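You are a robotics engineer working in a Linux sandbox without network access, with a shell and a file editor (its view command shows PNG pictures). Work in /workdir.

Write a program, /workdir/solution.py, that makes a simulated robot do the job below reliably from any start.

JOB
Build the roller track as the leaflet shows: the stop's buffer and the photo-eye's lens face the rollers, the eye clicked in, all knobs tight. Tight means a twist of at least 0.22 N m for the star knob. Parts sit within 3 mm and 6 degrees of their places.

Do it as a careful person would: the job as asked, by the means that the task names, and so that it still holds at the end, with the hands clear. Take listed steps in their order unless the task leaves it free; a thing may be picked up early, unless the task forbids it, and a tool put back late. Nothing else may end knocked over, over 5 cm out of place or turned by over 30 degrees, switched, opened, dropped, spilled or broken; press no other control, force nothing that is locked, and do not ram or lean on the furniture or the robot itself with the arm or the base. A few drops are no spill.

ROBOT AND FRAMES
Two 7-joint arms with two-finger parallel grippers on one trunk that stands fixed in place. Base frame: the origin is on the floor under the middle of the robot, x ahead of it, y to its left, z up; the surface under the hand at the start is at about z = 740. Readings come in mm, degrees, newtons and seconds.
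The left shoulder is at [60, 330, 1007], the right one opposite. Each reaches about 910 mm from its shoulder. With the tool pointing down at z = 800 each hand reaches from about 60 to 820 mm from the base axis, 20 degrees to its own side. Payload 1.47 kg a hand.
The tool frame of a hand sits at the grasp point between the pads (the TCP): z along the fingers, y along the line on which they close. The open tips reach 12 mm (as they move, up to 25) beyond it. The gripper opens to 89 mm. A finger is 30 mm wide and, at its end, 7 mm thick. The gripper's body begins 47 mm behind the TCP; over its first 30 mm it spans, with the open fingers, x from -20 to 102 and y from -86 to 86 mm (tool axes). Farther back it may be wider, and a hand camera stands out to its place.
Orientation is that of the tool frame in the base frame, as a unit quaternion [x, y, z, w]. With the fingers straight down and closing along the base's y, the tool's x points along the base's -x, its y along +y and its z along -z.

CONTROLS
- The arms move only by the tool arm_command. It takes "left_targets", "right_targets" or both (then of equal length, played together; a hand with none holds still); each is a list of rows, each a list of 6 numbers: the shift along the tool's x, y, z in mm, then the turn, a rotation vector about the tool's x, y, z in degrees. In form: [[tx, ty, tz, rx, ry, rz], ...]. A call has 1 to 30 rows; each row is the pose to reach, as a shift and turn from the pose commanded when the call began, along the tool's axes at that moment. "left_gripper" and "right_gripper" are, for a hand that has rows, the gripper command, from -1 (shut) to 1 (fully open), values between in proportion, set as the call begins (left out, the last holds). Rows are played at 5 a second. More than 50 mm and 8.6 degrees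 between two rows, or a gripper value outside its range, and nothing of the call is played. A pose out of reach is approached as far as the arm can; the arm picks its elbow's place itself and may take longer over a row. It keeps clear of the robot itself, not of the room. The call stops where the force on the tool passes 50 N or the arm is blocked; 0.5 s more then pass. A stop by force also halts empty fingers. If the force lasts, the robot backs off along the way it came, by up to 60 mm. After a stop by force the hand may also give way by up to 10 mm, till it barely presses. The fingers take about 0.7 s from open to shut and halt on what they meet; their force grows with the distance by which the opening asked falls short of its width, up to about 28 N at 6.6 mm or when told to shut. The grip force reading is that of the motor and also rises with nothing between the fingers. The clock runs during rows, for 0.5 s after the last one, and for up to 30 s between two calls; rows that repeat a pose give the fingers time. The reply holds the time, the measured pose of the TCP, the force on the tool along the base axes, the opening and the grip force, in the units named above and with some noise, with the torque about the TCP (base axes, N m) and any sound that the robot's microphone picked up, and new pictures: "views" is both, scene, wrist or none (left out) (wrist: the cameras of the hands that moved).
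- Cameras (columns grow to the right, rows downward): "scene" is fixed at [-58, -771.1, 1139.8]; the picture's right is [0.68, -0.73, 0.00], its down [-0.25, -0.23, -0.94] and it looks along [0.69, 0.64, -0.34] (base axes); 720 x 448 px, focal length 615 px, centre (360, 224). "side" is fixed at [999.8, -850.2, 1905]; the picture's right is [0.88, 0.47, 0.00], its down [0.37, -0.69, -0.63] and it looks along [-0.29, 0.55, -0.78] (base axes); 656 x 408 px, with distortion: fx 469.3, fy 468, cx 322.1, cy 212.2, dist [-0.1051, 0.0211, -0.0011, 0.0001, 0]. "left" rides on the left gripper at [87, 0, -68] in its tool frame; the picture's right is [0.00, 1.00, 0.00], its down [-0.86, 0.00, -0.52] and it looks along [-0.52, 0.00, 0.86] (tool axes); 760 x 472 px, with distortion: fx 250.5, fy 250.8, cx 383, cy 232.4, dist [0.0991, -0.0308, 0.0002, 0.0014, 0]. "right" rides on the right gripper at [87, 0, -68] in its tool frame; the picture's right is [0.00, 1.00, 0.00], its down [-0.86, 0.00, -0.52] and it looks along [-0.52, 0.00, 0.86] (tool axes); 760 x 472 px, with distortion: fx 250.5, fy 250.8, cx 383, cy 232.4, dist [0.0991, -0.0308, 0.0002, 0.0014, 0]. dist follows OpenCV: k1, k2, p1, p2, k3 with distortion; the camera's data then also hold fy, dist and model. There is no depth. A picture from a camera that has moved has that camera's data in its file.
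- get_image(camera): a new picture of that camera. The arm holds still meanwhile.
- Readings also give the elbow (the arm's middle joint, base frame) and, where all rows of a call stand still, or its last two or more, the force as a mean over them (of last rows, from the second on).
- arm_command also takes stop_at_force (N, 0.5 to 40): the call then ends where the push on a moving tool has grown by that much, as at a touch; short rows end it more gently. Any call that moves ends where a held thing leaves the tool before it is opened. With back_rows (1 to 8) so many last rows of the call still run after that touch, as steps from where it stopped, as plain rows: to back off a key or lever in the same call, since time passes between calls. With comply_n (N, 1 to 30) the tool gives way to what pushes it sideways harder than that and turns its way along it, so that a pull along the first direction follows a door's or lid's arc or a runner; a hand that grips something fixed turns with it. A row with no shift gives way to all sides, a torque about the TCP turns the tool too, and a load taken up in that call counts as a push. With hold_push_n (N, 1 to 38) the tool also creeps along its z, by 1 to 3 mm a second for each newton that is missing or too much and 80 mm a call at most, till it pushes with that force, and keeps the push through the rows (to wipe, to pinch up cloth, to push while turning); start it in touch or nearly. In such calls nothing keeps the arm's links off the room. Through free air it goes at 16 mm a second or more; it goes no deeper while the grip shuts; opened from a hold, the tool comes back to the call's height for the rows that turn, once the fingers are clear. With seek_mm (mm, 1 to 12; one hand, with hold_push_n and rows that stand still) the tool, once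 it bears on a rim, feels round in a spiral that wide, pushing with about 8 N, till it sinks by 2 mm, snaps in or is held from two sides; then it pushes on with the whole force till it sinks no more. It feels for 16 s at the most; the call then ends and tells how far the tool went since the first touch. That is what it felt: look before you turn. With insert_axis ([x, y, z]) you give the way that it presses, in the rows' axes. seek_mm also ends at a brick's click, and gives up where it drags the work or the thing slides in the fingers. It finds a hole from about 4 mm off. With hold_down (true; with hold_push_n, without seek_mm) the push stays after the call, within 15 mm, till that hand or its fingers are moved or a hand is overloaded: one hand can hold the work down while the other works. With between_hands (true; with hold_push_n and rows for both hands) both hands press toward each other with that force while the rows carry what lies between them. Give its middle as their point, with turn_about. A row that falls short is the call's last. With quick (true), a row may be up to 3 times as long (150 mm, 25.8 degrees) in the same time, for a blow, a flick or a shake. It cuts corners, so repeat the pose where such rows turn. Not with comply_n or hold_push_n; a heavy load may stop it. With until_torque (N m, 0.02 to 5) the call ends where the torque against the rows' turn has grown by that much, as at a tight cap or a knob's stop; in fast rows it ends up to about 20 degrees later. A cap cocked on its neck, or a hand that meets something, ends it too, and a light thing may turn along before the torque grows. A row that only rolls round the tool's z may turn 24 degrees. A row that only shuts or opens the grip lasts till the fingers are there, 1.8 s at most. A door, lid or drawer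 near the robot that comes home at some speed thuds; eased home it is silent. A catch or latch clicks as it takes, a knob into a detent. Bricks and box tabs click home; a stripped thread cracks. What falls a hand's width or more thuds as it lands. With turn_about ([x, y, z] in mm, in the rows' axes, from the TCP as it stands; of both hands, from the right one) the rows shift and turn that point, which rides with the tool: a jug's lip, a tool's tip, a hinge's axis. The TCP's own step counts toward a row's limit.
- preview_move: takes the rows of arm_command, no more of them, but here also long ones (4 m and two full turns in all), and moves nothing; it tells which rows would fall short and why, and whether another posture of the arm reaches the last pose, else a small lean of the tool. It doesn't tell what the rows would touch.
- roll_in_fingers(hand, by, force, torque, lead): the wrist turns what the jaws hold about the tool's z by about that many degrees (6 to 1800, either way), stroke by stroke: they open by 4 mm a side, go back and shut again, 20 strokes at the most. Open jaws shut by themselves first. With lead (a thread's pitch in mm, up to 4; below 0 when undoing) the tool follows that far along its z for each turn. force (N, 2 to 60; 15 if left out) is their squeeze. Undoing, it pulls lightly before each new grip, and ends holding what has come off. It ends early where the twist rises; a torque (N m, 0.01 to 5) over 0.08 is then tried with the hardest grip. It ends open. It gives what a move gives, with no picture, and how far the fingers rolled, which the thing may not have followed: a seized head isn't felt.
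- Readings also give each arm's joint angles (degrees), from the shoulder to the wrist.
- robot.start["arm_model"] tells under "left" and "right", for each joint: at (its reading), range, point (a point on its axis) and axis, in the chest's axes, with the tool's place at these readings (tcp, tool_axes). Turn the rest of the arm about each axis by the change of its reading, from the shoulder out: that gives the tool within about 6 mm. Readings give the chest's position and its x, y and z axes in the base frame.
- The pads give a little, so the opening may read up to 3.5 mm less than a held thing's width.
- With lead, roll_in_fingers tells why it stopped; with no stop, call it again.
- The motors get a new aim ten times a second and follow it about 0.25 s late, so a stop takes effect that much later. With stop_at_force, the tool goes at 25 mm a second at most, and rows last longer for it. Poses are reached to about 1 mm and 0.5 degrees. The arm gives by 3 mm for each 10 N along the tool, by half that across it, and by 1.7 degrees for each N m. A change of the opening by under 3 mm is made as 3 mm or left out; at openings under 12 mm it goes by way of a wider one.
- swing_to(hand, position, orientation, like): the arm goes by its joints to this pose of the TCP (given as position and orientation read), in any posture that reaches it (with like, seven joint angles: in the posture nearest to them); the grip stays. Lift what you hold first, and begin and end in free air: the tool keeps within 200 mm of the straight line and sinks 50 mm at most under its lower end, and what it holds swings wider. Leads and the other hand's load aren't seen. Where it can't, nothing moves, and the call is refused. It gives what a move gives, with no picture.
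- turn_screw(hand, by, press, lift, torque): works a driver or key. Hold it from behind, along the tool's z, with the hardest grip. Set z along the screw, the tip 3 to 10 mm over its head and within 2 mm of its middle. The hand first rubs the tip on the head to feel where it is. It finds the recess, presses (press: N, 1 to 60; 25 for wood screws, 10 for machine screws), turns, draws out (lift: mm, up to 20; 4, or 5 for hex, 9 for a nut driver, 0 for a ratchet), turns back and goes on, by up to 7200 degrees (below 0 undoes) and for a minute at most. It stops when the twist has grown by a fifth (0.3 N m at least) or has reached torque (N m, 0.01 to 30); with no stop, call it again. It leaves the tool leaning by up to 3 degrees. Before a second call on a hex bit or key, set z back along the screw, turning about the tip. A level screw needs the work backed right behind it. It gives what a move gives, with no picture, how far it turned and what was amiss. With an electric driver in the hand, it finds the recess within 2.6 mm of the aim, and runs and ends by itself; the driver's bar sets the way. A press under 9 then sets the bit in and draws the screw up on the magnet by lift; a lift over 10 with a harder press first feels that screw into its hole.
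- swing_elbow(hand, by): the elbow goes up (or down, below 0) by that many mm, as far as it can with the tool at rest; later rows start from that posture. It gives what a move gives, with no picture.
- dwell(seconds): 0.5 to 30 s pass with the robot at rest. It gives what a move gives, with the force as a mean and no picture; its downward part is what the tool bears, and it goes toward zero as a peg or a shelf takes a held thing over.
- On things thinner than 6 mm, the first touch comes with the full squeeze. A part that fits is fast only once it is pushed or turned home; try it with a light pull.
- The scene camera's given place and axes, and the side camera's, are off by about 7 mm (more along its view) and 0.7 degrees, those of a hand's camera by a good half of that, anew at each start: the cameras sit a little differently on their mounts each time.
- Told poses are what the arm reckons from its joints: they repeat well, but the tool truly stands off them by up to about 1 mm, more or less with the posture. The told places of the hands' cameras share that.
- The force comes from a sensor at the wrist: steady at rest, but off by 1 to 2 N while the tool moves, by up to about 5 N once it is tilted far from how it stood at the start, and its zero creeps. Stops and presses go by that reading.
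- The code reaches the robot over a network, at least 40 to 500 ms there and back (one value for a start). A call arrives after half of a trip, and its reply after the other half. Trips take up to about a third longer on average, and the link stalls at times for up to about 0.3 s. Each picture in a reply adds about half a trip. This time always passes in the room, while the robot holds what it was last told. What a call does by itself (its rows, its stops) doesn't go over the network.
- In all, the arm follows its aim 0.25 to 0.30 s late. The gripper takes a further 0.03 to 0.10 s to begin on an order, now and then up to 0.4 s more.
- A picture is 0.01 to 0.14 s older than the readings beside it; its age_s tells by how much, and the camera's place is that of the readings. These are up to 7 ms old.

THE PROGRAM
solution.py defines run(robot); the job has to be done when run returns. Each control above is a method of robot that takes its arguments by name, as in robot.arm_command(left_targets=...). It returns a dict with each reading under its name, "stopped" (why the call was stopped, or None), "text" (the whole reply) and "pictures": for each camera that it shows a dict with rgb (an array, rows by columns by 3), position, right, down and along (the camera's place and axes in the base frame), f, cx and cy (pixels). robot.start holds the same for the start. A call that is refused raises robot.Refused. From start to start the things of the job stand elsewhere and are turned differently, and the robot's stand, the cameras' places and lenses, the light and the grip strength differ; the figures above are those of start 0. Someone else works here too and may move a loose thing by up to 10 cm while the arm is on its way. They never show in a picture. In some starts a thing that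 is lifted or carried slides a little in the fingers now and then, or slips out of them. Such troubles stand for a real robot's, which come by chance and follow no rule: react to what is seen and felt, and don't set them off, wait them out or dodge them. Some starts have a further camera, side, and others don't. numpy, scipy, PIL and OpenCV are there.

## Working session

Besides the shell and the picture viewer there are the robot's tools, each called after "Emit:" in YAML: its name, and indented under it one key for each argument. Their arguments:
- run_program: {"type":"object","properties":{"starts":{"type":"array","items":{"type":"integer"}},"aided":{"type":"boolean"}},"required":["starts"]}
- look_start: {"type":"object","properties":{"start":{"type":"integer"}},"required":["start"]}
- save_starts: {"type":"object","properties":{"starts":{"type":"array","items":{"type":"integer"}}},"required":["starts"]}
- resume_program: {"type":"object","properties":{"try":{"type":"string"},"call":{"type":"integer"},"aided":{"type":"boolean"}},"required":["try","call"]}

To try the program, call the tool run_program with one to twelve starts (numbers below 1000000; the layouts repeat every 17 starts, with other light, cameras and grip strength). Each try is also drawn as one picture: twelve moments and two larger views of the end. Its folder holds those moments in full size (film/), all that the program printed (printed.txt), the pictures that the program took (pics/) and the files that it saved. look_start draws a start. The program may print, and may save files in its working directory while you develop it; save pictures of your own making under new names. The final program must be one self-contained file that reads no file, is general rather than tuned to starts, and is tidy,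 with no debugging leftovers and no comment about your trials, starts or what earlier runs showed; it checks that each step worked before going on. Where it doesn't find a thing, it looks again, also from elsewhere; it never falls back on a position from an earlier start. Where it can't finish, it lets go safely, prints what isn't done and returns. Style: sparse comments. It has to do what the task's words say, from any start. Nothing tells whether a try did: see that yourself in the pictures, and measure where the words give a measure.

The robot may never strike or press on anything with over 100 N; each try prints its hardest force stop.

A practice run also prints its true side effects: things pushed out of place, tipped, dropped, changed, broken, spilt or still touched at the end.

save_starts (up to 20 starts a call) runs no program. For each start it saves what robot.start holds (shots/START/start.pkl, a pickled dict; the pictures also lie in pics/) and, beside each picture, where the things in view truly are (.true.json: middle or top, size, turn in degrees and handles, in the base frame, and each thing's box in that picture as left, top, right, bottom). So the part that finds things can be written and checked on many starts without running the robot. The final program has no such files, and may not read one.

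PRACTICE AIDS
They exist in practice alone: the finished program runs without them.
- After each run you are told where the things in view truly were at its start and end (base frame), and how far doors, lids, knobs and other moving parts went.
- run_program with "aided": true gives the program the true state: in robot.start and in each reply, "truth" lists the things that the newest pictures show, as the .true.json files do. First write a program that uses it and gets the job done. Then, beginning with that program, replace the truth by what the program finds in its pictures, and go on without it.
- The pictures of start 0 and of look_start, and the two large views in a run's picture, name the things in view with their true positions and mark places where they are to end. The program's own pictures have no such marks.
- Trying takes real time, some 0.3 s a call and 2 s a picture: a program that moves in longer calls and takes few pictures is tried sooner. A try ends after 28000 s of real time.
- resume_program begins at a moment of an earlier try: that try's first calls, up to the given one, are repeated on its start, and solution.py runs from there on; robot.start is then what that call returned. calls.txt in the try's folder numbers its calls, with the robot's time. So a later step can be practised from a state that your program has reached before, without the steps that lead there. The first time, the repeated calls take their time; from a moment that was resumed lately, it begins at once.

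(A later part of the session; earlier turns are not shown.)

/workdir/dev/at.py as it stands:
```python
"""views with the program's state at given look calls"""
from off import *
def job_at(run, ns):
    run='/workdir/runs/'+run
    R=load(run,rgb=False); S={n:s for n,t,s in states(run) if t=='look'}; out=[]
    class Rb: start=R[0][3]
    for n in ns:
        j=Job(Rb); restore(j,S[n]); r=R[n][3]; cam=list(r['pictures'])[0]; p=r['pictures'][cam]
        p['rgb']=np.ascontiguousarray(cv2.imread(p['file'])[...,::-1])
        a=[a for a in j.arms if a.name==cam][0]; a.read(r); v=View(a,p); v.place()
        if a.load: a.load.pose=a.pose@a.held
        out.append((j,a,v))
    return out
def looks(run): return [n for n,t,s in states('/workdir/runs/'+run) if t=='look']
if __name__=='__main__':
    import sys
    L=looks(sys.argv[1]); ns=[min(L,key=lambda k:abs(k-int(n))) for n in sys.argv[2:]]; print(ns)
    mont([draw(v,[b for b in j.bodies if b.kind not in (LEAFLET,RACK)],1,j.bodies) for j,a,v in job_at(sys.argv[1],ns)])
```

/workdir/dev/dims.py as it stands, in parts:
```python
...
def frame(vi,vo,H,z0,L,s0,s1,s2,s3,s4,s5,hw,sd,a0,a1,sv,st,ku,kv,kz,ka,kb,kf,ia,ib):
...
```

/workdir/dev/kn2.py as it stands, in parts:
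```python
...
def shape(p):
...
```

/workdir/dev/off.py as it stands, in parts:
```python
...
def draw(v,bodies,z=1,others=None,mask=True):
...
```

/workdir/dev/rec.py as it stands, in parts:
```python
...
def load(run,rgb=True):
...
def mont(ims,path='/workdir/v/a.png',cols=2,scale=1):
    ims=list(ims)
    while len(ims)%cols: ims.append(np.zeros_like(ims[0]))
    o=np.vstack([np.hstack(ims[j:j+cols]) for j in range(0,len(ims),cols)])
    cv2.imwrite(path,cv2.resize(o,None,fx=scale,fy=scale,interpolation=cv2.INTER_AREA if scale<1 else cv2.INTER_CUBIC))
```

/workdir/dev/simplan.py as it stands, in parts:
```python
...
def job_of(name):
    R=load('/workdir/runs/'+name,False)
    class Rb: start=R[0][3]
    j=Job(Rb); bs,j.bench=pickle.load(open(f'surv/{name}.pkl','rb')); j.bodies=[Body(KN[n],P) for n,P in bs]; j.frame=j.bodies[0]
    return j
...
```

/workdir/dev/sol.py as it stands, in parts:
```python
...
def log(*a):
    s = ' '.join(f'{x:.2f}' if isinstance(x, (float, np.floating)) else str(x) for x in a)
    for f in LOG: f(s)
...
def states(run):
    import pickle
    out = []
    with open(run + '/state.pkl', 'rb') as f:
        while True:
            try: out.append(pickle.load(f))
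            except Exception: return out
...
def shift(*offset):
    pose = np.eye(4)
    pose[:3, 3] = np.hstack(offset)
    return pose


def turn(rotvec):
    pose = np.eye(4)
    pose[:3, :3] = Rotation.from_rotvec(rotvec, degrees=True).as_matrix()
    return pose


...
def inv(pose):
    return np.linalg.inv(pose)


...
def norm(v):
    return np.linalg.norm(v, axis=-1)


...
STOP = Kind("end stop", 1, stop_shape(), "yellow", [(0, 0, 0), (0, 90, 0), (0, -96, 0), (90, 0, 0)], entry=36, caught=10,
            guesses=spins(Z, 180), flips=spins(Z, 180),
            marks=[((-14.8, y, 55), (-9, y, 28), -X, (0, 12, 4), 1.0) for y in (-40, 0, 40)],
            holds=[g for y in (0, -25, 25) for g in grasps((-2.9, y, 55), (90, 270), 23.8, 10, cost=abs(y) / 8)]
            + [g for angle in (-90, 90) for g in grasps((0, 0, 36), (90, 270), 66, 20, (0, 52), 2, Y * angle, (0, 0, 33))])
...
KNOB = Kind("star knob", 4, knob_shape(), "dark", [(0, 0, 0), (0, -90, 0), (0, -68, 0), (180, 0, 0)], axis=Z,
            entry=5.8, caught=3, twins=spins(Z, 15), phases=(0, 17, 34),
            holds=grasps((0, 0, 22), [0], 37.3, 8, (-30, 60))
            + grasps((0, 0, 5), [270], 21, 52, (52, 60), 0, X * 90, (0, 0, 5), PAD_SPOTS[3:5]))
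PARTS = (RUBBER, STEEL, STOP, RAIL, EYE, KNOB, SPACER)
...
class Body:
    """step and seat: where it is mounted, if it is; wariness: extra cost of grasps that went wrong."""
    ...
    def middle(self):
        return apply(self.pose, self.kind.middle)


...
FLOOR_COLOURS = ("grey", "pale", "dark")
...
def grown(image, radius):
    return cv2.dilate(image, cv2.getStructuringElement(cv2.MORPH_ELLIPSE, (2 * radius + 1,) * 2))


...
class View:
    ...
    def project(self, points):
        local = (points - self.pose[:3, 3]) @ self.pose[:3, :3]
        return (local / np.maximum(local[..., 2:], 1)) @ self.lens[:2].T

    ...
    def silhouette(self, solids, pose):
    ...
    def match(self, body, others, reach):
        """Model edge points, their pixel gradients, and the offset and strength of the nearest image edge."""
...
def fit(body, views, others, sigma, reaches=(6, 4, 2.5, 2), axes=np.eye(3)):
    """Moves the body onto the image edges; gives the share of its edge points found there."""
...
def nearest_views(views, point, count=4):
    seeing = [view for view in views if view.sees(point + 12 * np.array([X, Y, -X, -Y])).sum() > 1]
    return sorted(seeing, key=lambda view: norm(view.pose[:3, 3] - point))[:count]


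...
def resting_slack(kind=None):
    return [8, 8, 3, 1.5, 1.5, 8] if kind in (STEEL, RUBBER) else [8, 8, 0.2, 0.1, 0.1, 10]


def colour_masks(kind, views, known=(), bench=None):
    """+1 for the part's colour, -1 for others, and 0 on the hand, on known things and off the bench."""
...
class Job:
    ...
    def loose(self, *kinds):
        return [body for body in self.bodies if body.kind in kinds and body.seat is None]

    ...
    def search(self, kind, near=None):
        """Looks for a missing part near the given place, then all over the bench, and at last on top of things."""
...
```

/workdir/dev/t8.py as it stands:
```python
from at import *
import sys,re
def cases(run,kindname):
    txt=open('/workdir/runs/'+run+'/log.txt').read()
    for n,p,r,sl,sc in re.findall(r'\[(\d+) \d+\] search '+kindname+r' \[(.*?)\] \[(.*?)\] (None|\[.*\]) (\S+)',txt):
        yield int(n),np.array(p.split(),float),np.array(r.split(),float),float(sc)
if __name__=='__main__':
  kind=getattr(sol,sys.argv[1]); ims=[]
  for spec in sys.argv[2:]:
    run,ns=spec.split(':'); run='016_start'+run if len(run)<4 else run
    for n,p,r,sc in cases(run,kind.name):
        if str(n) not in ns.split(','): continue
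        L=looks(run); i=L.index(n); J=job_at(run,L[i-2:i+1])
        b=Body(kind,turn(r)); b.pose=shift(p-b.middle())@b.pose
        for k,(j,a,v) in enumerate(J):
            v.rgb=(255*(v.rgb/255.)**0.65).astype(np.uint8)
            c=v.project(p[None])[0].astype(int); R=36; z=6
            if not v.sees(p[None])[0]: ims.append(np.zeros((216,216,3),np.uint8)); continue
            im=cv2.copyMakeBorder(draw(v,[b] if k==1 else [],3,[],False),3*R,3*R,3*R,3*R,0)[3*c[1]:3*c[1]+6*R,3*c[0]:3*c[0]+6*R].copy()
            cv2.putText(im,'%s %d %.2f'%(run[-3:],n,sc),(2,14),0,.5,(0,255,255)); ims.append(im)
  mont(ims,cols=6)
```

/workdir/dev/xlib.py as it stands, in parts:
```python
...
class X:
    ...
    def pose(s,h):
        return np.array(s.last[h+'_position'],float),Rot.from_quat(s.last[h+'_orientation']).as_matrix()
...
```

View /workdir/v/a.png

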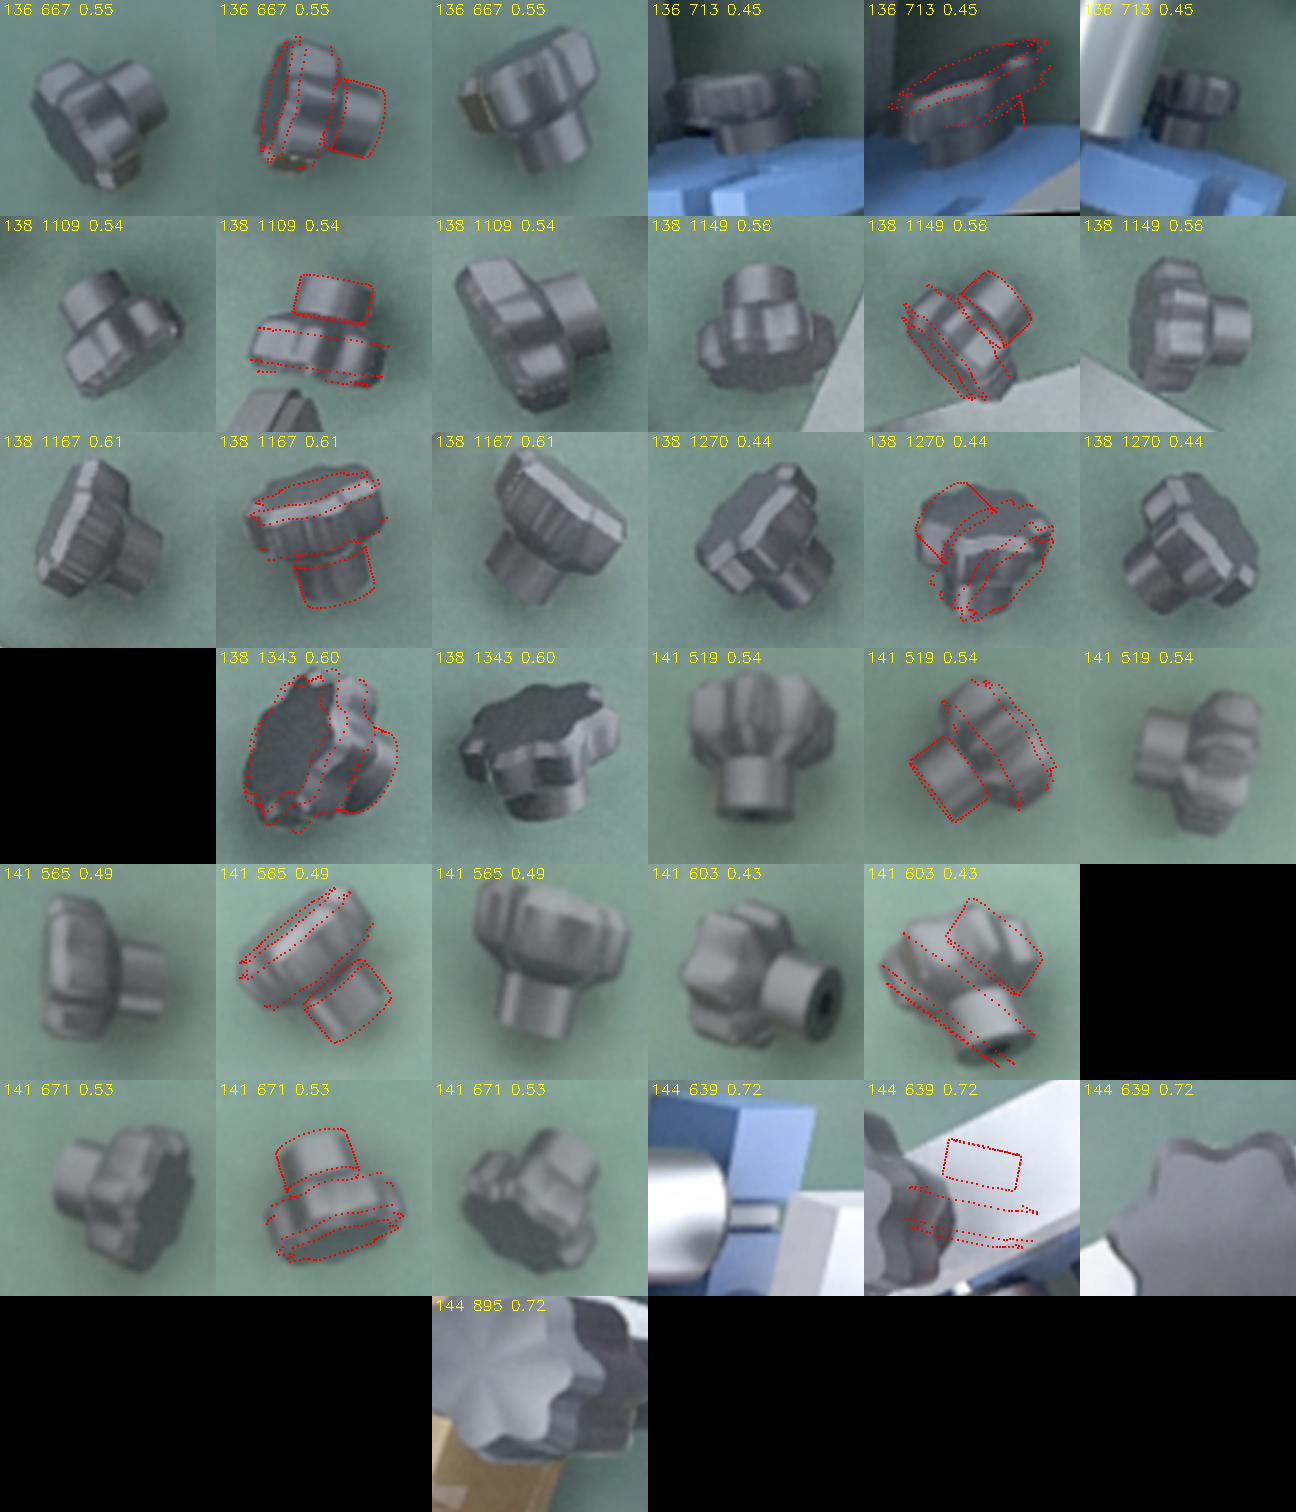

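```bash
cd /workdir && dev/lg 016_start138 1149 1300 '[?]|route|support| frame |elbow|above|stop right|stop left|rival|inspected (sp|gu|en)' 2>/dev/null| cut -c1-150 | awk '!/lowered|load/ || n++<9' | head -52; echo; dev/lg 016_start138 1343 1420 '[?]|route|support| frame |elbow|above|rival|inspected (sp|gu|en)' | cut -c1-150 | head -40
```

```text
[1149 2881] ? star knob [ 388.45 -390.82 754.8 ] hunch 0.65 fit 0.58
[1149 2881] ? star knob [ 352.9 -438.67 754.8 ] hunch 0.54 fit 0.40
[1149 2881] ? star knob [ 385.66 -387.17 758.71] hunch 0.66 fit 0.43
[1149 2881] ? star knob [ 351.9 -442.39 758.71] hunch 0.55 fit 0.49
[1149 2881] ? star knob [ 385.42 -384.25 756.41] hunch 0.85 fit 0.45
[1149 2881] ? star knob [ 351.37 -440.88 757. ] hunch 0.71 fit 0.58
[1149 2881] ? star knob [ 386.37 -387.19 754.82] hunch 0.70 fit 0.79
[1149 2881] ? star knob [ 348.33 -437.51 754.8 ] hunch 0.62 fit 0.46
[1149 2881] rival star knob 0.10 0.79 [ 5.46 45.46 -2.07]
[1149 2881] inspected star knob [ 386.37 -387.2 754.84] [ 5.46 45.46 -2.07]
[1149 2881] ? star knob [ 352.81 -438.72 754.8 ] hunch 0.54 fit 0.40
[1149 2881] ? star knob [ 351.92 -442.39 758.71] hunch 0.54 fit 0.49
[1149 2881] ? star knob [ 351.3 -441.02 756.34] hunch 0.72 fit 0.56
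[1149 2881] ? star knob [ 348.49 -437.43 754.8 ] hunch 0.62 fit 0.46
[1149 2881] search star knob [ 351.3 -441.02 756.34] [-43. -58. -63.] None 0.56
[1149 2881] move star knob [ 70. 90. 119.2] right cost 11.46 from [ 792.14 -360.26 754.83] to [ 579.12 -120.85 859.2 ] lean 15.00
[1149 2881] elbow right [ 12. -40. -54. 158. -17. 41. -57.]
[1150 2913] route right [ 785.91 -369.67 831.68] inward 0 height 800 gap 25.74 21
[1152 2919] seen star knob 0.79 [-0.54 -0.53 -0.01] [ 0. -0. 0.]
[1155 2924] close 0.73 [ 0.08 0.59 -0. ] [-0. 0. -0.]
[1156 2926] gripped 37.20 [-0.07 -0.1 0.73] [-0.96 0.74 -0.01]
[1157 2928] route right [ 589.45 -117.48 928.65] inward 0 height 950 gap 5.24 29
[1158 2929] stop right stopped in row 4 (right hand): the held thing left the tool; the commanded pose is now the measured one [ 780.4 -370.5 909.2] [
[1158 2929] SETBACK the star knob slipped out
[1161 2934] route right [ 722.65 -292.65 908.73] inward 0 height 800 gap 21.80 13
[1163 2938] route right [ 736.57 -358.29 895. ] inward 0 height 925 gap 16.36 14
[1165 2943] route right [ 717.18 -422.53 895. ] inward 0 height 800 gap 28.21 9
[1167 2947] ? star knob [ 832.61 -354.2 754.8 ] hunch 0.67 fit 0.36
[1167 2947] ? star knob [ 836.26 -352.08 758.71] hunch 0.67 fit 0.41
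[1167 2947] ? star knob [ 955.28 -368.03 758.71] hunch 0.29 fit 0.03
[1167 2947] ? star knob [ 958.17 -347.09 758.71] hunch 0.26 fit 0.02
[1167 2947] ? star knob [ 563.16 -188.07 758.72] hunch 0.23 fit 0.00
[1167 2947] ? star knob [ 829.43 -353.17 756.75] hunch 0.80 fit 0.62
[1167 2947] ? star knob [ 836.77 -353.92 754.8 ] hunch 0.66 fit 0.40
[1167 2947] search star knob [ 829.43 -353.17 756.75] [ -96. -13. -143.] None 0.61
[1167 2947] move star knob [ 70. 90. 119.2] right cost 14.81 from [ 351.3 -441.02 756.34] to [ 579.12 -120.85 859.2 ] lean 60.00
[1167 2947] route right [ 348.78 -433.02 828.33] inward 0 height 800 gap 27.83 11
[1169 2965] ? star knob [ 350.15 -434.35 754.8 ] hunch 0.58 fit 0.47
[1169 2965] ? star knob [ 353.46 -438.02 758.71] hunch 0.56 fit 0.28
[1169 2965] ? star knob [ 353.15 -442.82 756.47] hunch 0.53 fit 0.63
[1169 2965] ? star knob [ 353.22 -443.74 754.8 ] hunch 0.55 fit 0.36
[1169 2965] rival star knob 0.62 0.63 [ 0.23 0.29 -0.12]
[1169 2965] seen star knob 0.62 [ 0.23 -2.49 0.31] [ 1.07 -2.7 7.18]
[1172 2971] ? star knob [ 351.6 -435.34 754.8 ] hunch 0.40 fit 0.24
[1172 2971] ? star knob [ 350.63 -436.13 758.71] hunch 0.45 fit 0.20
[1172 2971] ? star knob [ 379.38 -487.47 758.71] hunch 0.27 fit 0.16
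[1172 2971] ? star knob [ 328.06 -406.48 758.71] hunch 0.24 fit 0.12
[1172 2971] ? star knob [ 348.66 -444.06 756.88] hunch 0.36 fit 0.46
[1172 2971] ? star knob [ 371.53 -477.52 756.43] hunch 0.23 fit 0.10
[1172 2971] ? star knob [ 355.21 -447.75 754.8 ] hunch 0.37 fit 0.27
[1172 2971] close 0.48 [ 1.34 -1.25 -0. ] [-0. 0. -0.01]
[1173 2974] gripped 38.40 [0.08 0.11 0.46] [-0.98 0.2 0.17]

[1343 3333] inspected star knob [ 386.23 -388.23 754.9 ] [0.23 0.05 0.01]
[1343 3333] ? star knob [ 557.86 -411.37 754.8 ] hunch 0.70 fit 0.44
[1343 3333] ? star knob [ 558.91 -415.64 758.71] hunch 0.69 fit 0.46
[1343 3333] ? star knob [ 613.62 -183.94 758.71] hunch 0.27 fit 0.09
[1343 3333] ? star knob [ 558.4 -419.09 756.34] hunch 0.76 fit 0.59
[1343 3333] ? star knob [ 559.86 -416.87 754.8 ] hunch 0.68 fit 0.37
[1343 3333] search star knob [ 558.4 -419.09 756.34] [-57. -50. -84.] None 0.60
[1343 3333] move star knob [-110. -90. 119.2] right cost 11.67 from [ 558.4 -419.09 756.34] to [388.37 49.41 859.2 ] lean 37.00
[1343 3333] elbow right [ 38. -42. -61. 155. -24. 42. -51.]
[1344 3344] route right [ 560.22 -404.44 831.28] inward 0 height 800 gap 26.48 11
[1346 3348] seen star knob 0.63 [ 0.27 -2.03 0.05] [-0.06 -0.58 1.45]
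[1349 3354] ? star knob [ 561.19 -419.97 754.81] hunch 0.33 fit 0.31
[1349 3354] ? star knob [ 564.19 -342.77 758.71] hunch 0.26 fit 0.02
[1349 3354] ? star knob [ 559.87 -414.06 758.71] hunch 0.25 fit 0.00
[1349 3354] ? star knob [ 558.2 -419.18 756.33] hunch 0.25 fit 0.00
[1349 3354] ? star knob [ 561.67 -423.98 754.8 ] hunch 0.28 fit 0.25
[1349 3354] close 0.00 [0. 0. 0.] [ 0. -0. -0.]
[1350 3356] gripped 38.00 [0.21 0.07 0.17] [-0.32 0.03 -0.26]
[1351 3358] route right [380.75 44.43 931.08] inward 0 height 875 gap 1.85 19
[1353 3363] ? hand (0, 0, 0) 0.70 0.66 [ 1.1 0.05 0.93 -0.03 0.63 0. ]
[1353 3363] ? hand (0, 3, 0) 0.66 0.55 [ 0.23 0.13 6.6 -0.03 0.22 0. ]
[1353 3363] ? hand (0, 8, 0) 0.65 0.45 [ 0.31 0.7 10.64 -0.01 0.52 0. ]
[1353 3363] ? hand (0, 14, 0) 0.34 0.30 [-0.06 0.03 -0.53 -0.08 -0.09 0. ]
[1353 3363] ? hand (0, 0, 0) 0.68 0.54 [ 0.15 0.1 3.74 -0.2 0.78 0. ]
[1353 3363] ? hand (0, 0, -9) 0.51 0.31 [-0.33 0.41 6.6 0.48 -1.1 0.08]
[1353 3363] ? hand (0, 0, 9) 0.83 0.64 [ 0.58 0.65 3.5 -0.47 -4.03 0.07]
[1353 3363] ? hand (0, 0, -20) 0.53 0.27 [0.53 0.81 5.18 0.49 0.44 0.18]
[1353 3363] ? hand (0, 0, 20) 0.56 0.27 [ 0.77 0.49 4.56 -1.29 -2.09 0.47]
[1353 3363] ? hand (0, 0, -32) 0.48 0.01 [1.28 0.7 2.83 1.97 0.68 1.23]
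[1353 3363] ? hand (0, 0, 32) 0.49 0.17 [ 0.79 0.48 5.54 -0.99 -8.42 0.62]
[1353 3363] ? hand (0, 6, 0) 0.68 0.47 [ 0.05 0.66 8.43 0.07 3.38 -0. ]
[1353 3363] ? hand (0, 6, -9) 0.37 0.20 [ 0.43 0.38 6.23 -0.17 -1.91 -0.03]
[1353 3363] ? hand (0, 6, 9) 0.81 0.53 [ 0.85 0.2 9.01 0.93 -4.24 -0.15]
[1353 3363] ? hand (0, 6, -20) 0.42 0.21 [ 0.76 0.43 5.87 -0.17 -0.05 -0.06]
[1353 3363] ? hand (0, 6, 20) 0.79 0.39 [ 1.61 0.56 9.3 -0.85 -14.21 0.31]
[1353 3363] ? hand (0, 6, -32) 0.39 -1.00 [ 1.41 -0.01 5.22 -4.41 1.42 -2.75]
[1353 3363] ? hand (0, 6, 32) 0.46 -0.02 [ 1.19 0.54 8.01 -1.7 -9.95 1.06]
[1353 3363] ? hand (0, 12, 0) 0.31 0.20 [-0.11 0.1 -0.48 -0.36 -1.73 0. ]
[1353 3363] ? hand (0, 12, -9) 0.34 0.19 [ 0.17 0.53 0.75 0.47 -2.26 0.07]
[1353 3363] ? hand (0, 12, 9) 0.37 0.21 [ 0.39 0.16 -0.16 0.84 -1.6 -0.13]
```

```bash
cd /workdir && cat dev/lg; cat > dev/lv <<'EOF'
#!/usr/bin/env python3
import sys,re
run,a,b=sys.argv[1],int(sys.argv[2]),int(sys.argv[3]); ex=r' \? |route|support|\]   frame |elbow|above|stop (left|right) stopped.*force on the tool|rival'+('|'+sys.argv[4] if len(sys.argv)>4 else '')
for l in open(f'/workdir/runs/{run}/log.txt'):
    m=re.match(r'\[(\d+) \d+\]',l)
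    if m and a<=int(m[1])<=b and not re.search(ex,l): print(re.sub(r' +',' ',re.sub(r'^\[(\d+) \d+\]',r'\1',l.rstrip()))[:150])
EOF
chmod +x dev/lv; dev/lv 016_start138 1173 1275 'inspected (sp|gu|en)|load' | awk '!/lowered/ || n++<4'; echo; dev/lv 016_start138 1353 1420 'inspected (sp|gu|en)'
```

```text
#!/bin/bash
# lg RUN FROM TO
awk -v a=${2:-0} -v b=${3:-99999} '{n=substr($1,2)+0; if(n>=a&&n<=b) print}' /workdir/runs/$1/log.txt | grep -v "${4:-   ? \|have\|route\|  stop .*changed by\|frame 0.[6-9]\|elbow\|above\|calibrated}" | sed 's/  */ /g; s/array//g' | cut -c1-170
1173 gripped 38.40 [0.08 0.11 0.46] [-0.98 0.2 0.17]
1180 lowered (0, 0, 0) left 6.62 of 5.80 [-0.06 0.33 6.62] [-1.3 0.4 1.4] [-0.18 -0.05 -0.14]
1185 lowered (0, 0, 0) left 6.75 of 5.80 [ 0.26 -0.37 6.75] [-1.3 0.1 1.3] [-0.17 -0.07 -0.14]
1190 lowered (0.9, 0, 0) left 7.14 of 5.80 [ 0.13 -0.09 7.14] [-1.4 0.3 1.5] [-0.2 -0.06 -0.15]
1195 lowered (-0.9, 0, 0) left 7.49 of 5.80 [0.09 0.46 7.49] [-1.7 0.2 1.3] [-0.15 -0.1 -0.18]
1256 SETBACK the star knob does not go in
1262 put down [ 0.49 -0.47 3.15] [-1. 0.5 0. ]
1270 inspected star knob [ 386.07 -388.31 754.85] [-0.3 -1.11 0.01]
1270 search star knob [ 478.76 -330.74 756.69] [ 25. -65. 42.] None 0.44
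1270 move star knob [ 70. 90. 119.2] right cost 12.73 from [ 478.76 -330.74 756.69] to [ 577.97 -120.45 859.2 ] lean 37.00
1273 seen star knob 0.41 [3.45 1.21 0.02] [0.91 0.96 3.28]

1353 load 0.70 [-0.9 -0.64 0.93] [0.02 0.63 0.02]
1355 load 0.69 [ 0.72 -0.21 0.1 ] [0.04 0.07 0.03]
1357 lowered (0, 0, 0) left 3.66 of 5.80 [0.34 0.13 3.66] [-0.9 0.7 0.7] [-0.08 -0.13 -0.05]
1360 load 0.80 [0.86 0.48 2.25] [0.04 3.77 0.03]
1362 lowered (0, 0, 0) left 4.88 of 5.80 [0.02 0.2 4.88] [-0.6 0. 0.5] [-0.1 -0.12 -0.03]
1365 load 0.79 [-0.23 0.47 0.25] [ 0.09 -0.17 0.06]
1367 lowered (0.9, 0, 0) left 0.31 of 5.80 [-0.37 -0.45 0.31] [-0.6 1.7 -1.3] [-0.05 -0.17 -0.02]
1370 verify star knob 0.77 [-0.16 -0.26 0.46] [ 0.06 -0.02 0. ]
1370 move star knob [ 70. -90. 119.2] right cost 27.62 from [ 386.23 -388.23 754.9 ] to [355.2 195. 757.92] lean 52.00
1373 seen star knob 0.70 [-1.34 0.82 0.02] [ 0. 0. -0.]
1376 close 0.53 [-3.4 1.46 0.04] [ 0. -0. 0.]
1377 gripped 35.60 [-1.08 -0.01 -0.96] [-0.4 0.48 -0.02]
1377 SETBACK the fingers missed the star knob
1385 inspected star knob [ 386.82 -388.72 754.94] [ 1.92 -1.31 0.02]
1385 move star knob [ 70. -90. 119.2] right cost 30.62 from [ 386.82 -388.72 754.94] to [355.2 195. 757.92] lean 52.00
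1388 seen star knob 0.75 [-1.9 0.27 0.01] [-0. -0. 0.]
1391 close 0.61 [-2.19 0.16 0.05] [-0. 0. -0.]
1392 gripped 34.40 [ 0.4 -0.37 0.01] [-0.47 0.58 -0.07]
1392 SETBACK the fingers missed the star knob
1401 search star knob [ 385.94 -389.9 754.82] [180. 0. 0.] None 0.74
1401 move star knob [ 70. -90. 119.2] right cost 27.61 from [ 385.94 -389.9 754.82] to [355.2 195. 757.92] lean 52.00
1404 seen star knob 0.72 [-1.51 0.47 0.01] [-0. 0. -0.]
1407 close 0.52 [-4.02 1.82 0.03] [ 0. -0. 0.]
1408 gripped 34.80 [-0.41 0.01 0.13] [-0.41 0.38 0.02]
1408 SETBACK the fingers missed the star knob
1417 inspected star knob [ 385.37 -390.57 754.85] [ 0.95 -1.14 0.02]
1417 move star knob [ 70. -90. 119.2] right cost 30.61 from [ 385.37 -390.57 754.85] to [355.2 195. 757.92] lean 52.00
1420 seen star knob 0.71 [-1.39 0.12 0.01] [-0. -0. -0.]
```

```bash
cd /workdir/dev && cat > t9.py <<'EOF'
from t8 import *
def coverage(body, views, masks):
    gain = area = 0
    for view, mask in zip(views, masks):
        inside = view.silhouette(body.kind.shape.solids, body.pose)
        gain += (mask * inside).sum() - np.maximum(mask, 0)[grown(inside, 7) > grown(inside, 1)].sum()
        area += (inside*view.open).sum()
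    return gain / max(area, 1)
if __name__=='__main__':
  for run in sys.argv[1:]:
    for kind in PARTS:
        for n,p,r,sc in list(cases(run,kind.name))[:7]:
            L=looks(run); i=L.index(n); J=job_at(run,L[i-2:i+1]); j=J[-1][0]
            b=Body(kind,turn(r)); b.pose=shift(p-b.middle())@b.pose
            V=nearest_views([x[2] for x in J],p)
            M=colour_masks(kind,V,j.bodies,j.bench if kind.colour in FLOOR_COLOURS else None)
            print(run[-3:],n,kind.name,p.round(),'up %.2f'%b.pose[2,2],'score',sc,'cover %.2f'%coverage(b,V,M),len(V))
EOF
python3 t9.py 016_start136 016_start138 > /tmp/a.txt & python3 t9.py 016_start141 016_start144 > /tmp/b.txt; wait; cat /tmp/a.txt /tmp/b.txt | grep -v -e 'end stop' -e rail | sort -k3,4 -s | tr -s ' '
```

```text
136 289 photo-eye [ 711. -193. 755.] up 0.00 score 0.88 cover 0.37 3
138 298 photo-eye [ 698. -641. 750.] up 0.00 score 0.94 cover 0.77 3
141 229 photo-eye [ 750. -388. 750.] up -0.00 score 0.9 cover 0.91 3
144 285 photo-eye [ 552. -488. 755.] up -0.00 score 0.9 cover 0.41 3
136 124 rubber roller [817. 462. 759.] up 1.00 score 0.81 cover 0.84 3
138 125 rubber roller [803. 249. 762.] up 1.00 score 0.86 cover 0.87 3
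141 125 rubber roller [763. 401. 770.] up 1.00 score 0.86 cover 0.89 3
144 126 rubber roller [716. 314. 763.] up 1.00 score 0.88 cover 0.86 3
136 393 spacer [ 532. -181. 750.] up 0.00 score 0.61 cover 0.75 3
136 448 spacer [ 515. -187. 750.] up 0.00 score 0.63 cover 0.77 3
138 382 spacer [ 664. -527. 750.] up -0.00 score 0.64 cover 0.86 3
138 487 spacer [ 406. -560. 816.] up -0.00 score 0.49 cover 0.00 0
138 589 spacer [ 772. -343. 756.] up 1.00 score 0.74 cover -0.09 2
138 642 spacer [ 405. -560. 816.] up -0.00 score 0.52 cover 0.00 0
138 702 spacer [ 539. -663. 764.] up 0.07 score 0.51 cover 0.00 0
138 825 spacer [ 539. -663. 763.] up 0.04 score 0.57 cover -0.12 2
138 933 spacer [ 772. -343. 756.] up 1.00 score 0.73 cover -0.10 2
141 290 spacer [ 750. -178. 750.] up 0.01 score 0.54 cover 0.70 3
141 343 spacer [ 487. -227. 756.] up 1.00 score 0.79 cover 0.58 3
144 354 spacer [ 401. -222. 750.] up -0.00 score 0.64 cover 0.86 3
144 416 spacer [ 572. -400. 750.] up -0.01 score 0.64 cover 0.83 3
136 630 star knob [547. -76. 755.] up -1.00 score 0.73 cover 0.72 3
136 667 star knob [ 462. -202. 757.] up 0.37 score 0.55 cover 0.75 3
136 713 star knob [473. -49. 759.] up 0.00 score 0.45 cover 0.63 3
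136 788 star knob [473. -54. 759.] up -0.00 score 0.43 cover 0.15 3
136 797 star knob [473. -53. 759.] up -0.00 score 0.44 cover 0.14 3
136 806 star knob [472. -54. 759.] up -0.00 score 0.44 cover 0.11 3
136 815 star knob [472. -53. 759.] up -0.00 score 0.45 cover 0.12 3
138 1109 star knob [ 381. -433. 757.] up 0.37 score 0.54 cover 0.75 3
138 1149 star knob [ 351. -441. 756.] up 0.37 score 0.56 cover 0.68 3
138 1167 star knob [ 829. -353. 757.] up 0.37 score 0.61 cover 0.75 3
138 1270 star knob [ 479. -331. 757.] up 0.38 score 0.44 cover 0.76 3
138 1300 star knob [ 478. -328. 757.] up 0.38 score 0.45 cover 0.76 3
138 1343 star knob [ 558. -419. 756.] up 0.37 score 0.6 cover 0.79 2
138 1401 star knob [ 386. -390. 755.] up -1.00 score 0.74 cover 0.60 3
141 519 star knob [ 515. -178. 759.] up 0.00 score 0.54 cover 0.80 3
141 565 star knob [ 566. -275. 757.] up 0.38 score 0.49 cover 0.78 3
141 603 star knob [ 631. -200. 759.] up -0.01 score 0.43 cover 0.65 3
141 671 star knob [ 606. -213. 757.] up 0.37 score 0.53 cover 0.82 3
144 561 star knob [ 756. -395. 759.] up -0.01 score 0.69 cover 0.84 3
144 639 star knob [671. 130. 759.] up 0.01 score 0.72 cover 0.00 3
144 679 star knob [ 752. -423. 759.] up -0.00 score 0.72 cover 0.83 3
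144 781 star knob [668. 127. 759.] up -0.00 score 0.64 cover 0.00 3
144 798 star knob [620. 57. 759.] up -0.01 score 0.0 cover -0.04 3
144 856 star knob [653. 126. 812.] up 0.34 score 0.52 cover 0.00 0
144 895 star knob [421. 239. 759.] up -0.00 score 0.72 cover 0.07 1
136 71 steel roller [587. 386. 774.] up 1.00 score 0.75 cover 0.88 3
138 72 steel roller [531. 316. 770.] up 1.00 score 0.54 cover 0.01 3
141 72 steel roller [577. 381. 774.] up 1.00 score 0.66 cover 0.84 3
144 72 steel roller [401. 343. 775.] up 1.00 score 0.77 cover 0.93 3
```

```bash
cd /workdir/dev && cat > t10.py <<'EOF'
from t9 import *
import pickle
C=[]
for run,ns in (('136',(667,)),('138',(1109,1149,1167,1270,1343)),('141',(519,565,603,671)),('144',(561,679))):
    run='016_start'+run
    for n,p,r,sc in cases(run,'star knob'):
        if n in ns:
            L=looks(run); i=L.index(n); J=job_at(run,L[i-2:i+1]); j=J[-1][0]
            V=nearest_views([x[2] for x in J],p); M=colour_masks(KNOB,V,j.bodies,j.bench)
            best=[]
            for ri in (1,2):
                for yaw in range(0,360,20):
                    b=Body(KNOB,shift(p[:2],0)@turn(Z*yaw)@KNOB.rests[ri]); s=fit(b,V,j.bodies,resting_slack(),(10,6,4,2.5,2)); best.append((s,coverage(b,V,M),ri,b))
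            best.sort(key=lambda t:-t[0]-t[1]); s,c,ri,b=best[0]
            alt=[t for t in best if norm(t[3].pose[:3,2]-b.pose[:3,2])>.5]
            s2=fit(b,V,j.bodies,[3,3,3,8,8,8],(4,2.5,2,2))
            print(run[-3:],n,'rest',ri,'%.2f %.2f'%(s,c),'alt max %.2f %.2f'%(max(t[0] for t in alt),max(t[1] for t in alt)),'free %.2f %.2f'%(s2,coverage(b,V,M)),'tilt %.1f'%np.degrees(np.arccos(b.pose[2,2])),'z %.1f'%b.middle()[2],'spin %.1f'%np.degrees(np.arctan2(b.pose[2,1],b.pose[2,0])))
            C.append((b,V,j))
ims=[]
for b,V,j in [C[i] for i in (1,3,4,7,10,11)]:
    for v in V[:2]:
        v.rgb=(255*(v.rgb/255.)**0.65).astype(np.uint8)
        c=v.project(b.middle()[None])[0].astype(int); R=32; z=5
        ims.append(cv2.copyMakeBorder(draw(v,[b],z,[],False),z*R,z*R,z*R,z*R,0)[z*c[1]:z*c[1]+2*z*R,z*c[0]:z*c[0]+2*z*R])
mont(ims,cols=4)
EOF
python3 t10.py
```

```text
136 667 rest 2 0.51 0.74 alt max 0.39 0.60 free 0.72 0.70 tilt 63.4 z 756.2 spin -6.8
138 1109 rest 2 0.54 0.78 alt max 0.46 0.70 free 0.72 0.76 tilt 62.9 z 756.7 spin 4.4
138 1149 rest 2 0.51 0.70 alt max 0.47 0.61 free 0.53 0.69 tilt 68.5 z 757.8 spin 0.1
138 1167 rest 2 0.59 0.76 alt max 0.38 0.66 free 0.59 0.75 tilt 68.4 z 755.9 spin -0.8
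138 1270 rest 2 0.52 0.89 alt max 0.44 0.80 free 0.59 0.87 tilt 63.1 z 756.9 spin -0.7
138 1343 rest 2 0.52 0.85 alt max 0.42 0.74 free 0.53 0.86 tilt 67.1 z 756.2 spin 1.1
141 519 rest 1 0.49 0.80 alt max 0.38 0.65 free 0.54 0.81 tilt 85.9 z 759.6 spin 3.4
141 565 rest 2 0.50 0.78 alt max 0.34 0.62 free 0.49 0.78 tilt 67.4 z 756.7 spin 0.4
141 603 rest 1 0.62 0.67 alt max 0.42 0.63 free 0.68 0.69 tilt 89.8 z 758.0 spin 7.9
141 671 rest 2 0.52 0.76 alt max 0.34 0.65 free 0.59 0.76 tilt 63.3 z 756.5 spin -1.7
144 561 rest 1 0.67 0.85 alt max 0.45 0.66 free 0.69 0.87 tilt 89.0 z 759.2 spin 2.1
144 679 rest 1 0.71 0.84 alt max 0.42 0.66 free 0.74 0.86 tilt 88.0 z 759.0 spin 2.9
```

View /workdir/v/a.png

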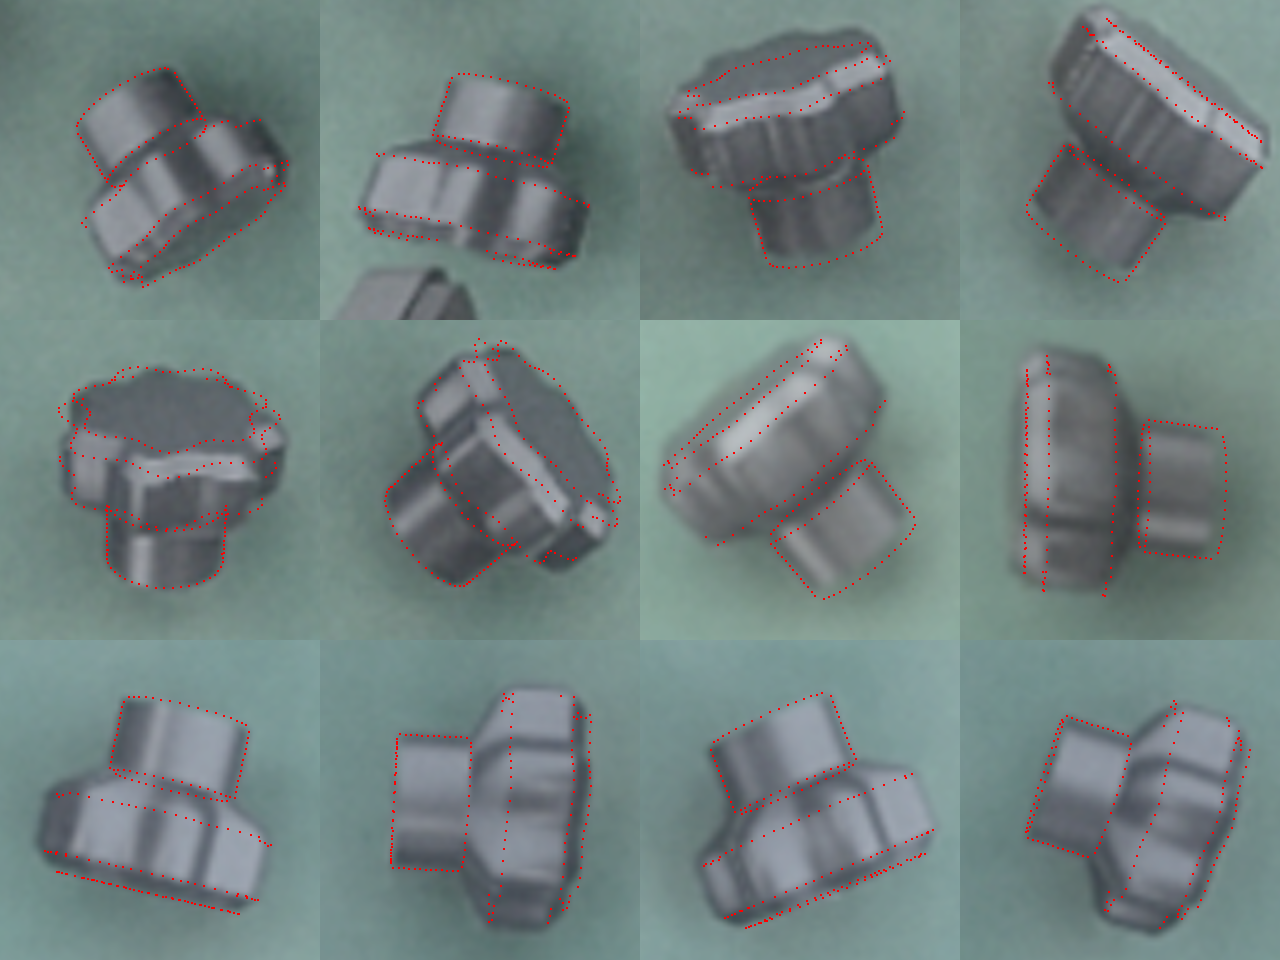

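```bash
cd /workdir/dev && cat > t11.py <<'EOF'
from at import *
import sys
W={}
for run in ['014_start119','014_start121','014_start122','014_start124','015_start120']:
    S=[s for n,t,s in states('/workdir/runs/'+run) if t=='look']
    last={}
    for s in S:
        for a in s['arms']:
            if a['name']!=s['working']: continue
            if a['load'] is None: last[a['name']]=a['force'][2]
            elif a['name'] in last: W.setdefault(s['bodies'][a['load']][0],[]).append(a['force'][2]-last[a['name']])
for k,v in W.items(): print(k,np.percentile(v,[20,50,80]))
import json
for i in range(17):
    T=json.load(open(glob.glob(f'/workdir/shots/{i}/*scene.true.json')[0] if glob.glob(f'/workdir/shots/{i}/*scene.true.json') else glob.glob(f'/workdir/shots/{i}/pics/*scene.true.json')[0]))
    T=T if isinstance(T,list) else T.get('things',T)
    d={t['name']:t for t in T}
    try:
        f,s=d['track frame'],d['end stop']; print(i,np.round(np.array(s['middle'])-f['middle'])[:2],s['middle'][:2],s.get('turn',s.get('turned')))
    except Exception as e: print(i,'?',list(d)[:3],T[0]); break
EOF
python3 t11.py; cat simplan.py
```

```text
steel roller [-2.54 -2.2  -2.04]
rubber roller [-2.83 -2.71 -2.55]
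end stop [-2.02 -1.92 -1.79]
photo-eye [-1.69 -0.45 -0.26]
spacer [-0.4  -0.29 -0.13]
guide rail [-1.39 -1.28 -1.21]
star knob [-0.46 -0.34 -0.21]
0 ? ['track frame', 'steel roller', 'rubber roller'] {'name': 'track frame', 'centre': [562.0, 77.0, 802.0], 'size': [340.0, 247.0, 125.0], 'yaw': -91.0, 'tilt': 0, 'foot_top_z': [740.0, 865.0], 'box': [122, 155, 337, 285]}
from surv import *
KN={k.name:k for k in (FRAME,RACK,LEAFLET)+PARTS}
def job_of(name):
    R=load('/workdir/runs/'+name,False)
    class Rb: start=R[0][3]
    j=Job(Rb); bs,j.bench=pickle.load(open(f'surv/{name}.pkl','rb')); j.bodies=[Body(KN[n],P) for n,P in bs]; j.frame=j.bodies[0]
    return j
def sim(j,kind,seat):
    txt=f' | {kind.name[:4]}'
    for it in range(6):
        if not j.loose(kind): return txt+' none'
        m=j.choose_move(kind,j.frame.pose@seat); tip=False
        if not np.isfinite(m.cost) and kind.brink is not None:
            b=j.loose(kind)[0]; m=plan_move(j.arms,b,free_places(j.arms,kind,[kind.brink],j.relief(),j.bench),j.relief(b)); tip=True; txt+=' tip'
        if not np.isfinite(m.cost): return txt+' NOPLAN'
        G=kind.grasps[m.grasp]
        l0=norm(lean_and_yaw(m.body.pose@m.source@G)[0]); l1=norm(lean_and_yaw(m.target@G)[0])
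        txt+=f' {m.arm.name[0]}{m.cost-7:.0f}/{l0:.0f}>{l1:.0f}'+('' if m.final and not tip else f'@{m.target[0,3]:.0f},{m.target[1,3]:.0f},z{m.target[2,2]:.1f}')
        m.body.pose=m.target
        if tip: m.body.pose=shift(m.body.middle()[:2],0)@turn(Z*bearing(m.target[:,0]))@kind.rests[kind is KNOB]
        elif m.final: m.body.seat=seat; return txt
    return txt+' LOOP'
if __name__=='__main__':
  for name in sys.argv[1:]:
    j=job_of(name); t0=time.time()
    txt=''.join(sim(j,k,s) for k,s in STEPS)
    print(name[-2:],int(name[-2:])%17,round(time.time()-t0),txt,flush=True)
```

```bash
cd /workdir/dev && ls surv | tr '\n' ' '; cat surv.py; cat > t12.py <<'EOF'
from simplan import *
seen={}
for f in sorted(glob.glob('surv/*.pkl')):
    name=f[5:-4]; lay=int(name.split('start')[1])%17
    if lay in seen: continue
    j=job_of(name); seen[lay]=name
    b=j.loose(STOP)[0]; loc=inv(j.frame.pose)@b.pose
    buf=-b.pose[:2,0]
    print(lay,name,'stop',b.middle()[:2].round(),'in frame',loc[:2,3].round(),'buffer dir',buf.round(1),'bench edge x %.0f'%np.percentile(j.bench[:,0],3))
EOF
python3 t12.py | sort -n
```

```text
006_start34.pkl 006_start36.pkl 006_start37.pkl 006_start44.pkl 006_start47.pkl 006_start48.pkl 006_start49.pkl 006_start50.pkl 010_start68.pkl 010_start70.pkl 010_start71.pkl 012_start73.pkl 012_start75.pkl 012_start78.pkl 012_start81.pkl 012_start82.pkl 012_start83.pkl 012_start84.pkl 012_start88.pkl 013_start103.pkl 013_start106.pkl 013_start108.pkl 013_start109.pkl 013_start110.pkl 013_start111.pkl 013_start113.pkl 013_start114.pkl from off import *
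import sys,time,json
def survey_views(run,last):
    R=load(run,rgb=False)
    class Rb: start=R[0][3]
    j=Job(Rb); V=[]
    for n,name,kw,r in R[1:last+1]:
        if not isinstance(r,dict): continue
        for a in j.arms:
            if a.name+'_position' in r: a.read(r)
        for cam,p in r['pictures'].items():
            if cam in('left','right'):
                p['rgb']=np.ascontiguousarray(cv2.imread(p['file'])[...,::-1]); V.append(View([a for a in j.arms if a.name==cam][0],p)); p['rgb']=None
    return j,V
def truth(k):
    T={}
    for f in glob.glob(f'/workdir/shots/{k}/pics/*.true.json'):
        d=json.load(open(f)); d=d if isinstance(d,list) else d.get('things',d)
        for t in d: T[(t['name'],tuple(np.round(t['centre'],0)))]=t
    return list(T.values())
if __name__=='__main__':
  import re
  for name in sys.argv[1:]:
    run='/workdir/runs/'+name; t0=time.time()
    m=os.path.exists(run+'/log.txt') and re.search(r'\[(\d+) \d+\] have',open(run+'/log.txt').read())
    j,views=survey_views(run,int(m[1]) if m else 999)
    sc=[]; LOG[:]=[lambda s: sc.append(s) if 'support' in s or s.startswith('frame') else None]
    j.find_frame(views); x,y=j.frame.pose[:2,3]
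    j.bodies += find(LEAFLET, views, j.bodies, None, 1, (np.array([x + 100, y - 400]), np.array([x + 600, y + 400])))
    j.bodies += find(RACK, views, j.bodies, None, 1); j.find_parts(views); j.find_parts(views)
    for b in j.bodies:
        if b.kind in PARTS:
            b.oriented = b.oriented or orient(b, views, j.bodies)
            b.sc=refit(b, nearest_views(views, b.middle()) or views, j.bodies, resting_slack(b.kind))
    k=int(name.split('start')[1])%17; T=truth(k); errs=[]
    for b in j.bodies:
        c=[t for t in T if t['name']==b.kind.name]
        if b.kind in PARTS and c:
            e=min(norm(np.array(t['centre'])[:2]-b.middle()[:2]) for t in c)
            if e>4 or b.sc<.55: errs.append(f'{b.kind.name} {e:.0f} sc {b.sc:.2f}')
    print(name,k,len(views),'views %.0fs'%(time.time()-t0),sc[0][:10],'missing',[kk.name for kk in PARTS+(RACK,LEAFLET) if j.missing(kk)],errs,[s[9:] for s in sc if 'support' in s],[b.oriented for b in j.bodies if b.kind.marks],flush=True)
    pickle.dump(([(b.kind.name,b.pose) for b in j.bodies],j.bench),open(f'/workdir/dev/surv/{name}.pkl','wb'))
    print('   bench', j.bench[:,:2].min(0), j.bench[:,:2].max(0), 'least inside', min(cv2.pointPolygonTest(cv2.convexHull(np.float32(j.bench[:,:2])), tuple(map(float,p[:2])), True) for b in j.bodies if b.kind in PARTS for p in apply(b.pose,b.kind.cloud)))
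0 006_start34 stop [ 340. -146.] in frame [ 225. -200.] buffer dir [ 1. -0.] bench edge x 333
1 013_start103 stop [386. 102.] in frame [ -46. -150.] buffer dir [-1.  -0.1] bench edge x 330
2 006_start36 stop [340.  22.] in frame [ -86. -144.] buffer dir [ 1. -0.] bench edge x 333
3 006_start37 stop [536.  77.] in frame [ -64. -133.] buffer dir [-1. -0.] bench edge x 432
4 013_start106 stop [431. 164.] in frame [ -10. -178.] buffer dir [-1.   0.2] bench edge x 381
5 012_start73 stop [413.  47.] in frame [  44. -151.] buffer dir [-1.  -0.1] bench edge x 381
6 013_start108 stop [408. -71.] in frame [  96. -181.] buffer dir [-1.   0.1] bench edge x 381
7 012_start75 stop [434.  75.] in frame [-102. -162.] buffer dir [-1.  -0.2] bench edge x 381
8 013_start110 stop [396.  15.] in frame [ -30. -165.] buffer dir [ 1.  -0.3] bench edge x 330
9 013_start111 stop [329. 198.] in frame [ -82. -166.] buffer dir [-1.  -0.3] bench edge x 282
10 006_start44 stop [379. -50.] in frame [  -8. -143.] buffer dir [-1. -0.] bench edge x 333
11 013_start113 stop [447. 120.] in frame [ -38. -137.] buffer dir [-1.  0.] bench edge x 381
12 013_start114 stop [350.  83.] in frame [  22. -164.] buffer dir [-1.  -0.1] bench edge x 282
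13 006_start47 stop [427. 142.] in frame [  -7. -187.] buffer dir [-1.  -0.1] bench edge x 381
14 006_start48 stop [469.  96.] in frame [  -2. -169.] buffer dir [-1. -0.] bench edge x 432
15 006_start49 stop [412. 150.] in frame [ -59. -171.] buffer dir [-1.  -0.1] bench edge x 381
16 006_start50 stop [327.  80.] in frame [ -52. -170.] buffer dir [1.  0.2] bench edge x 282
```

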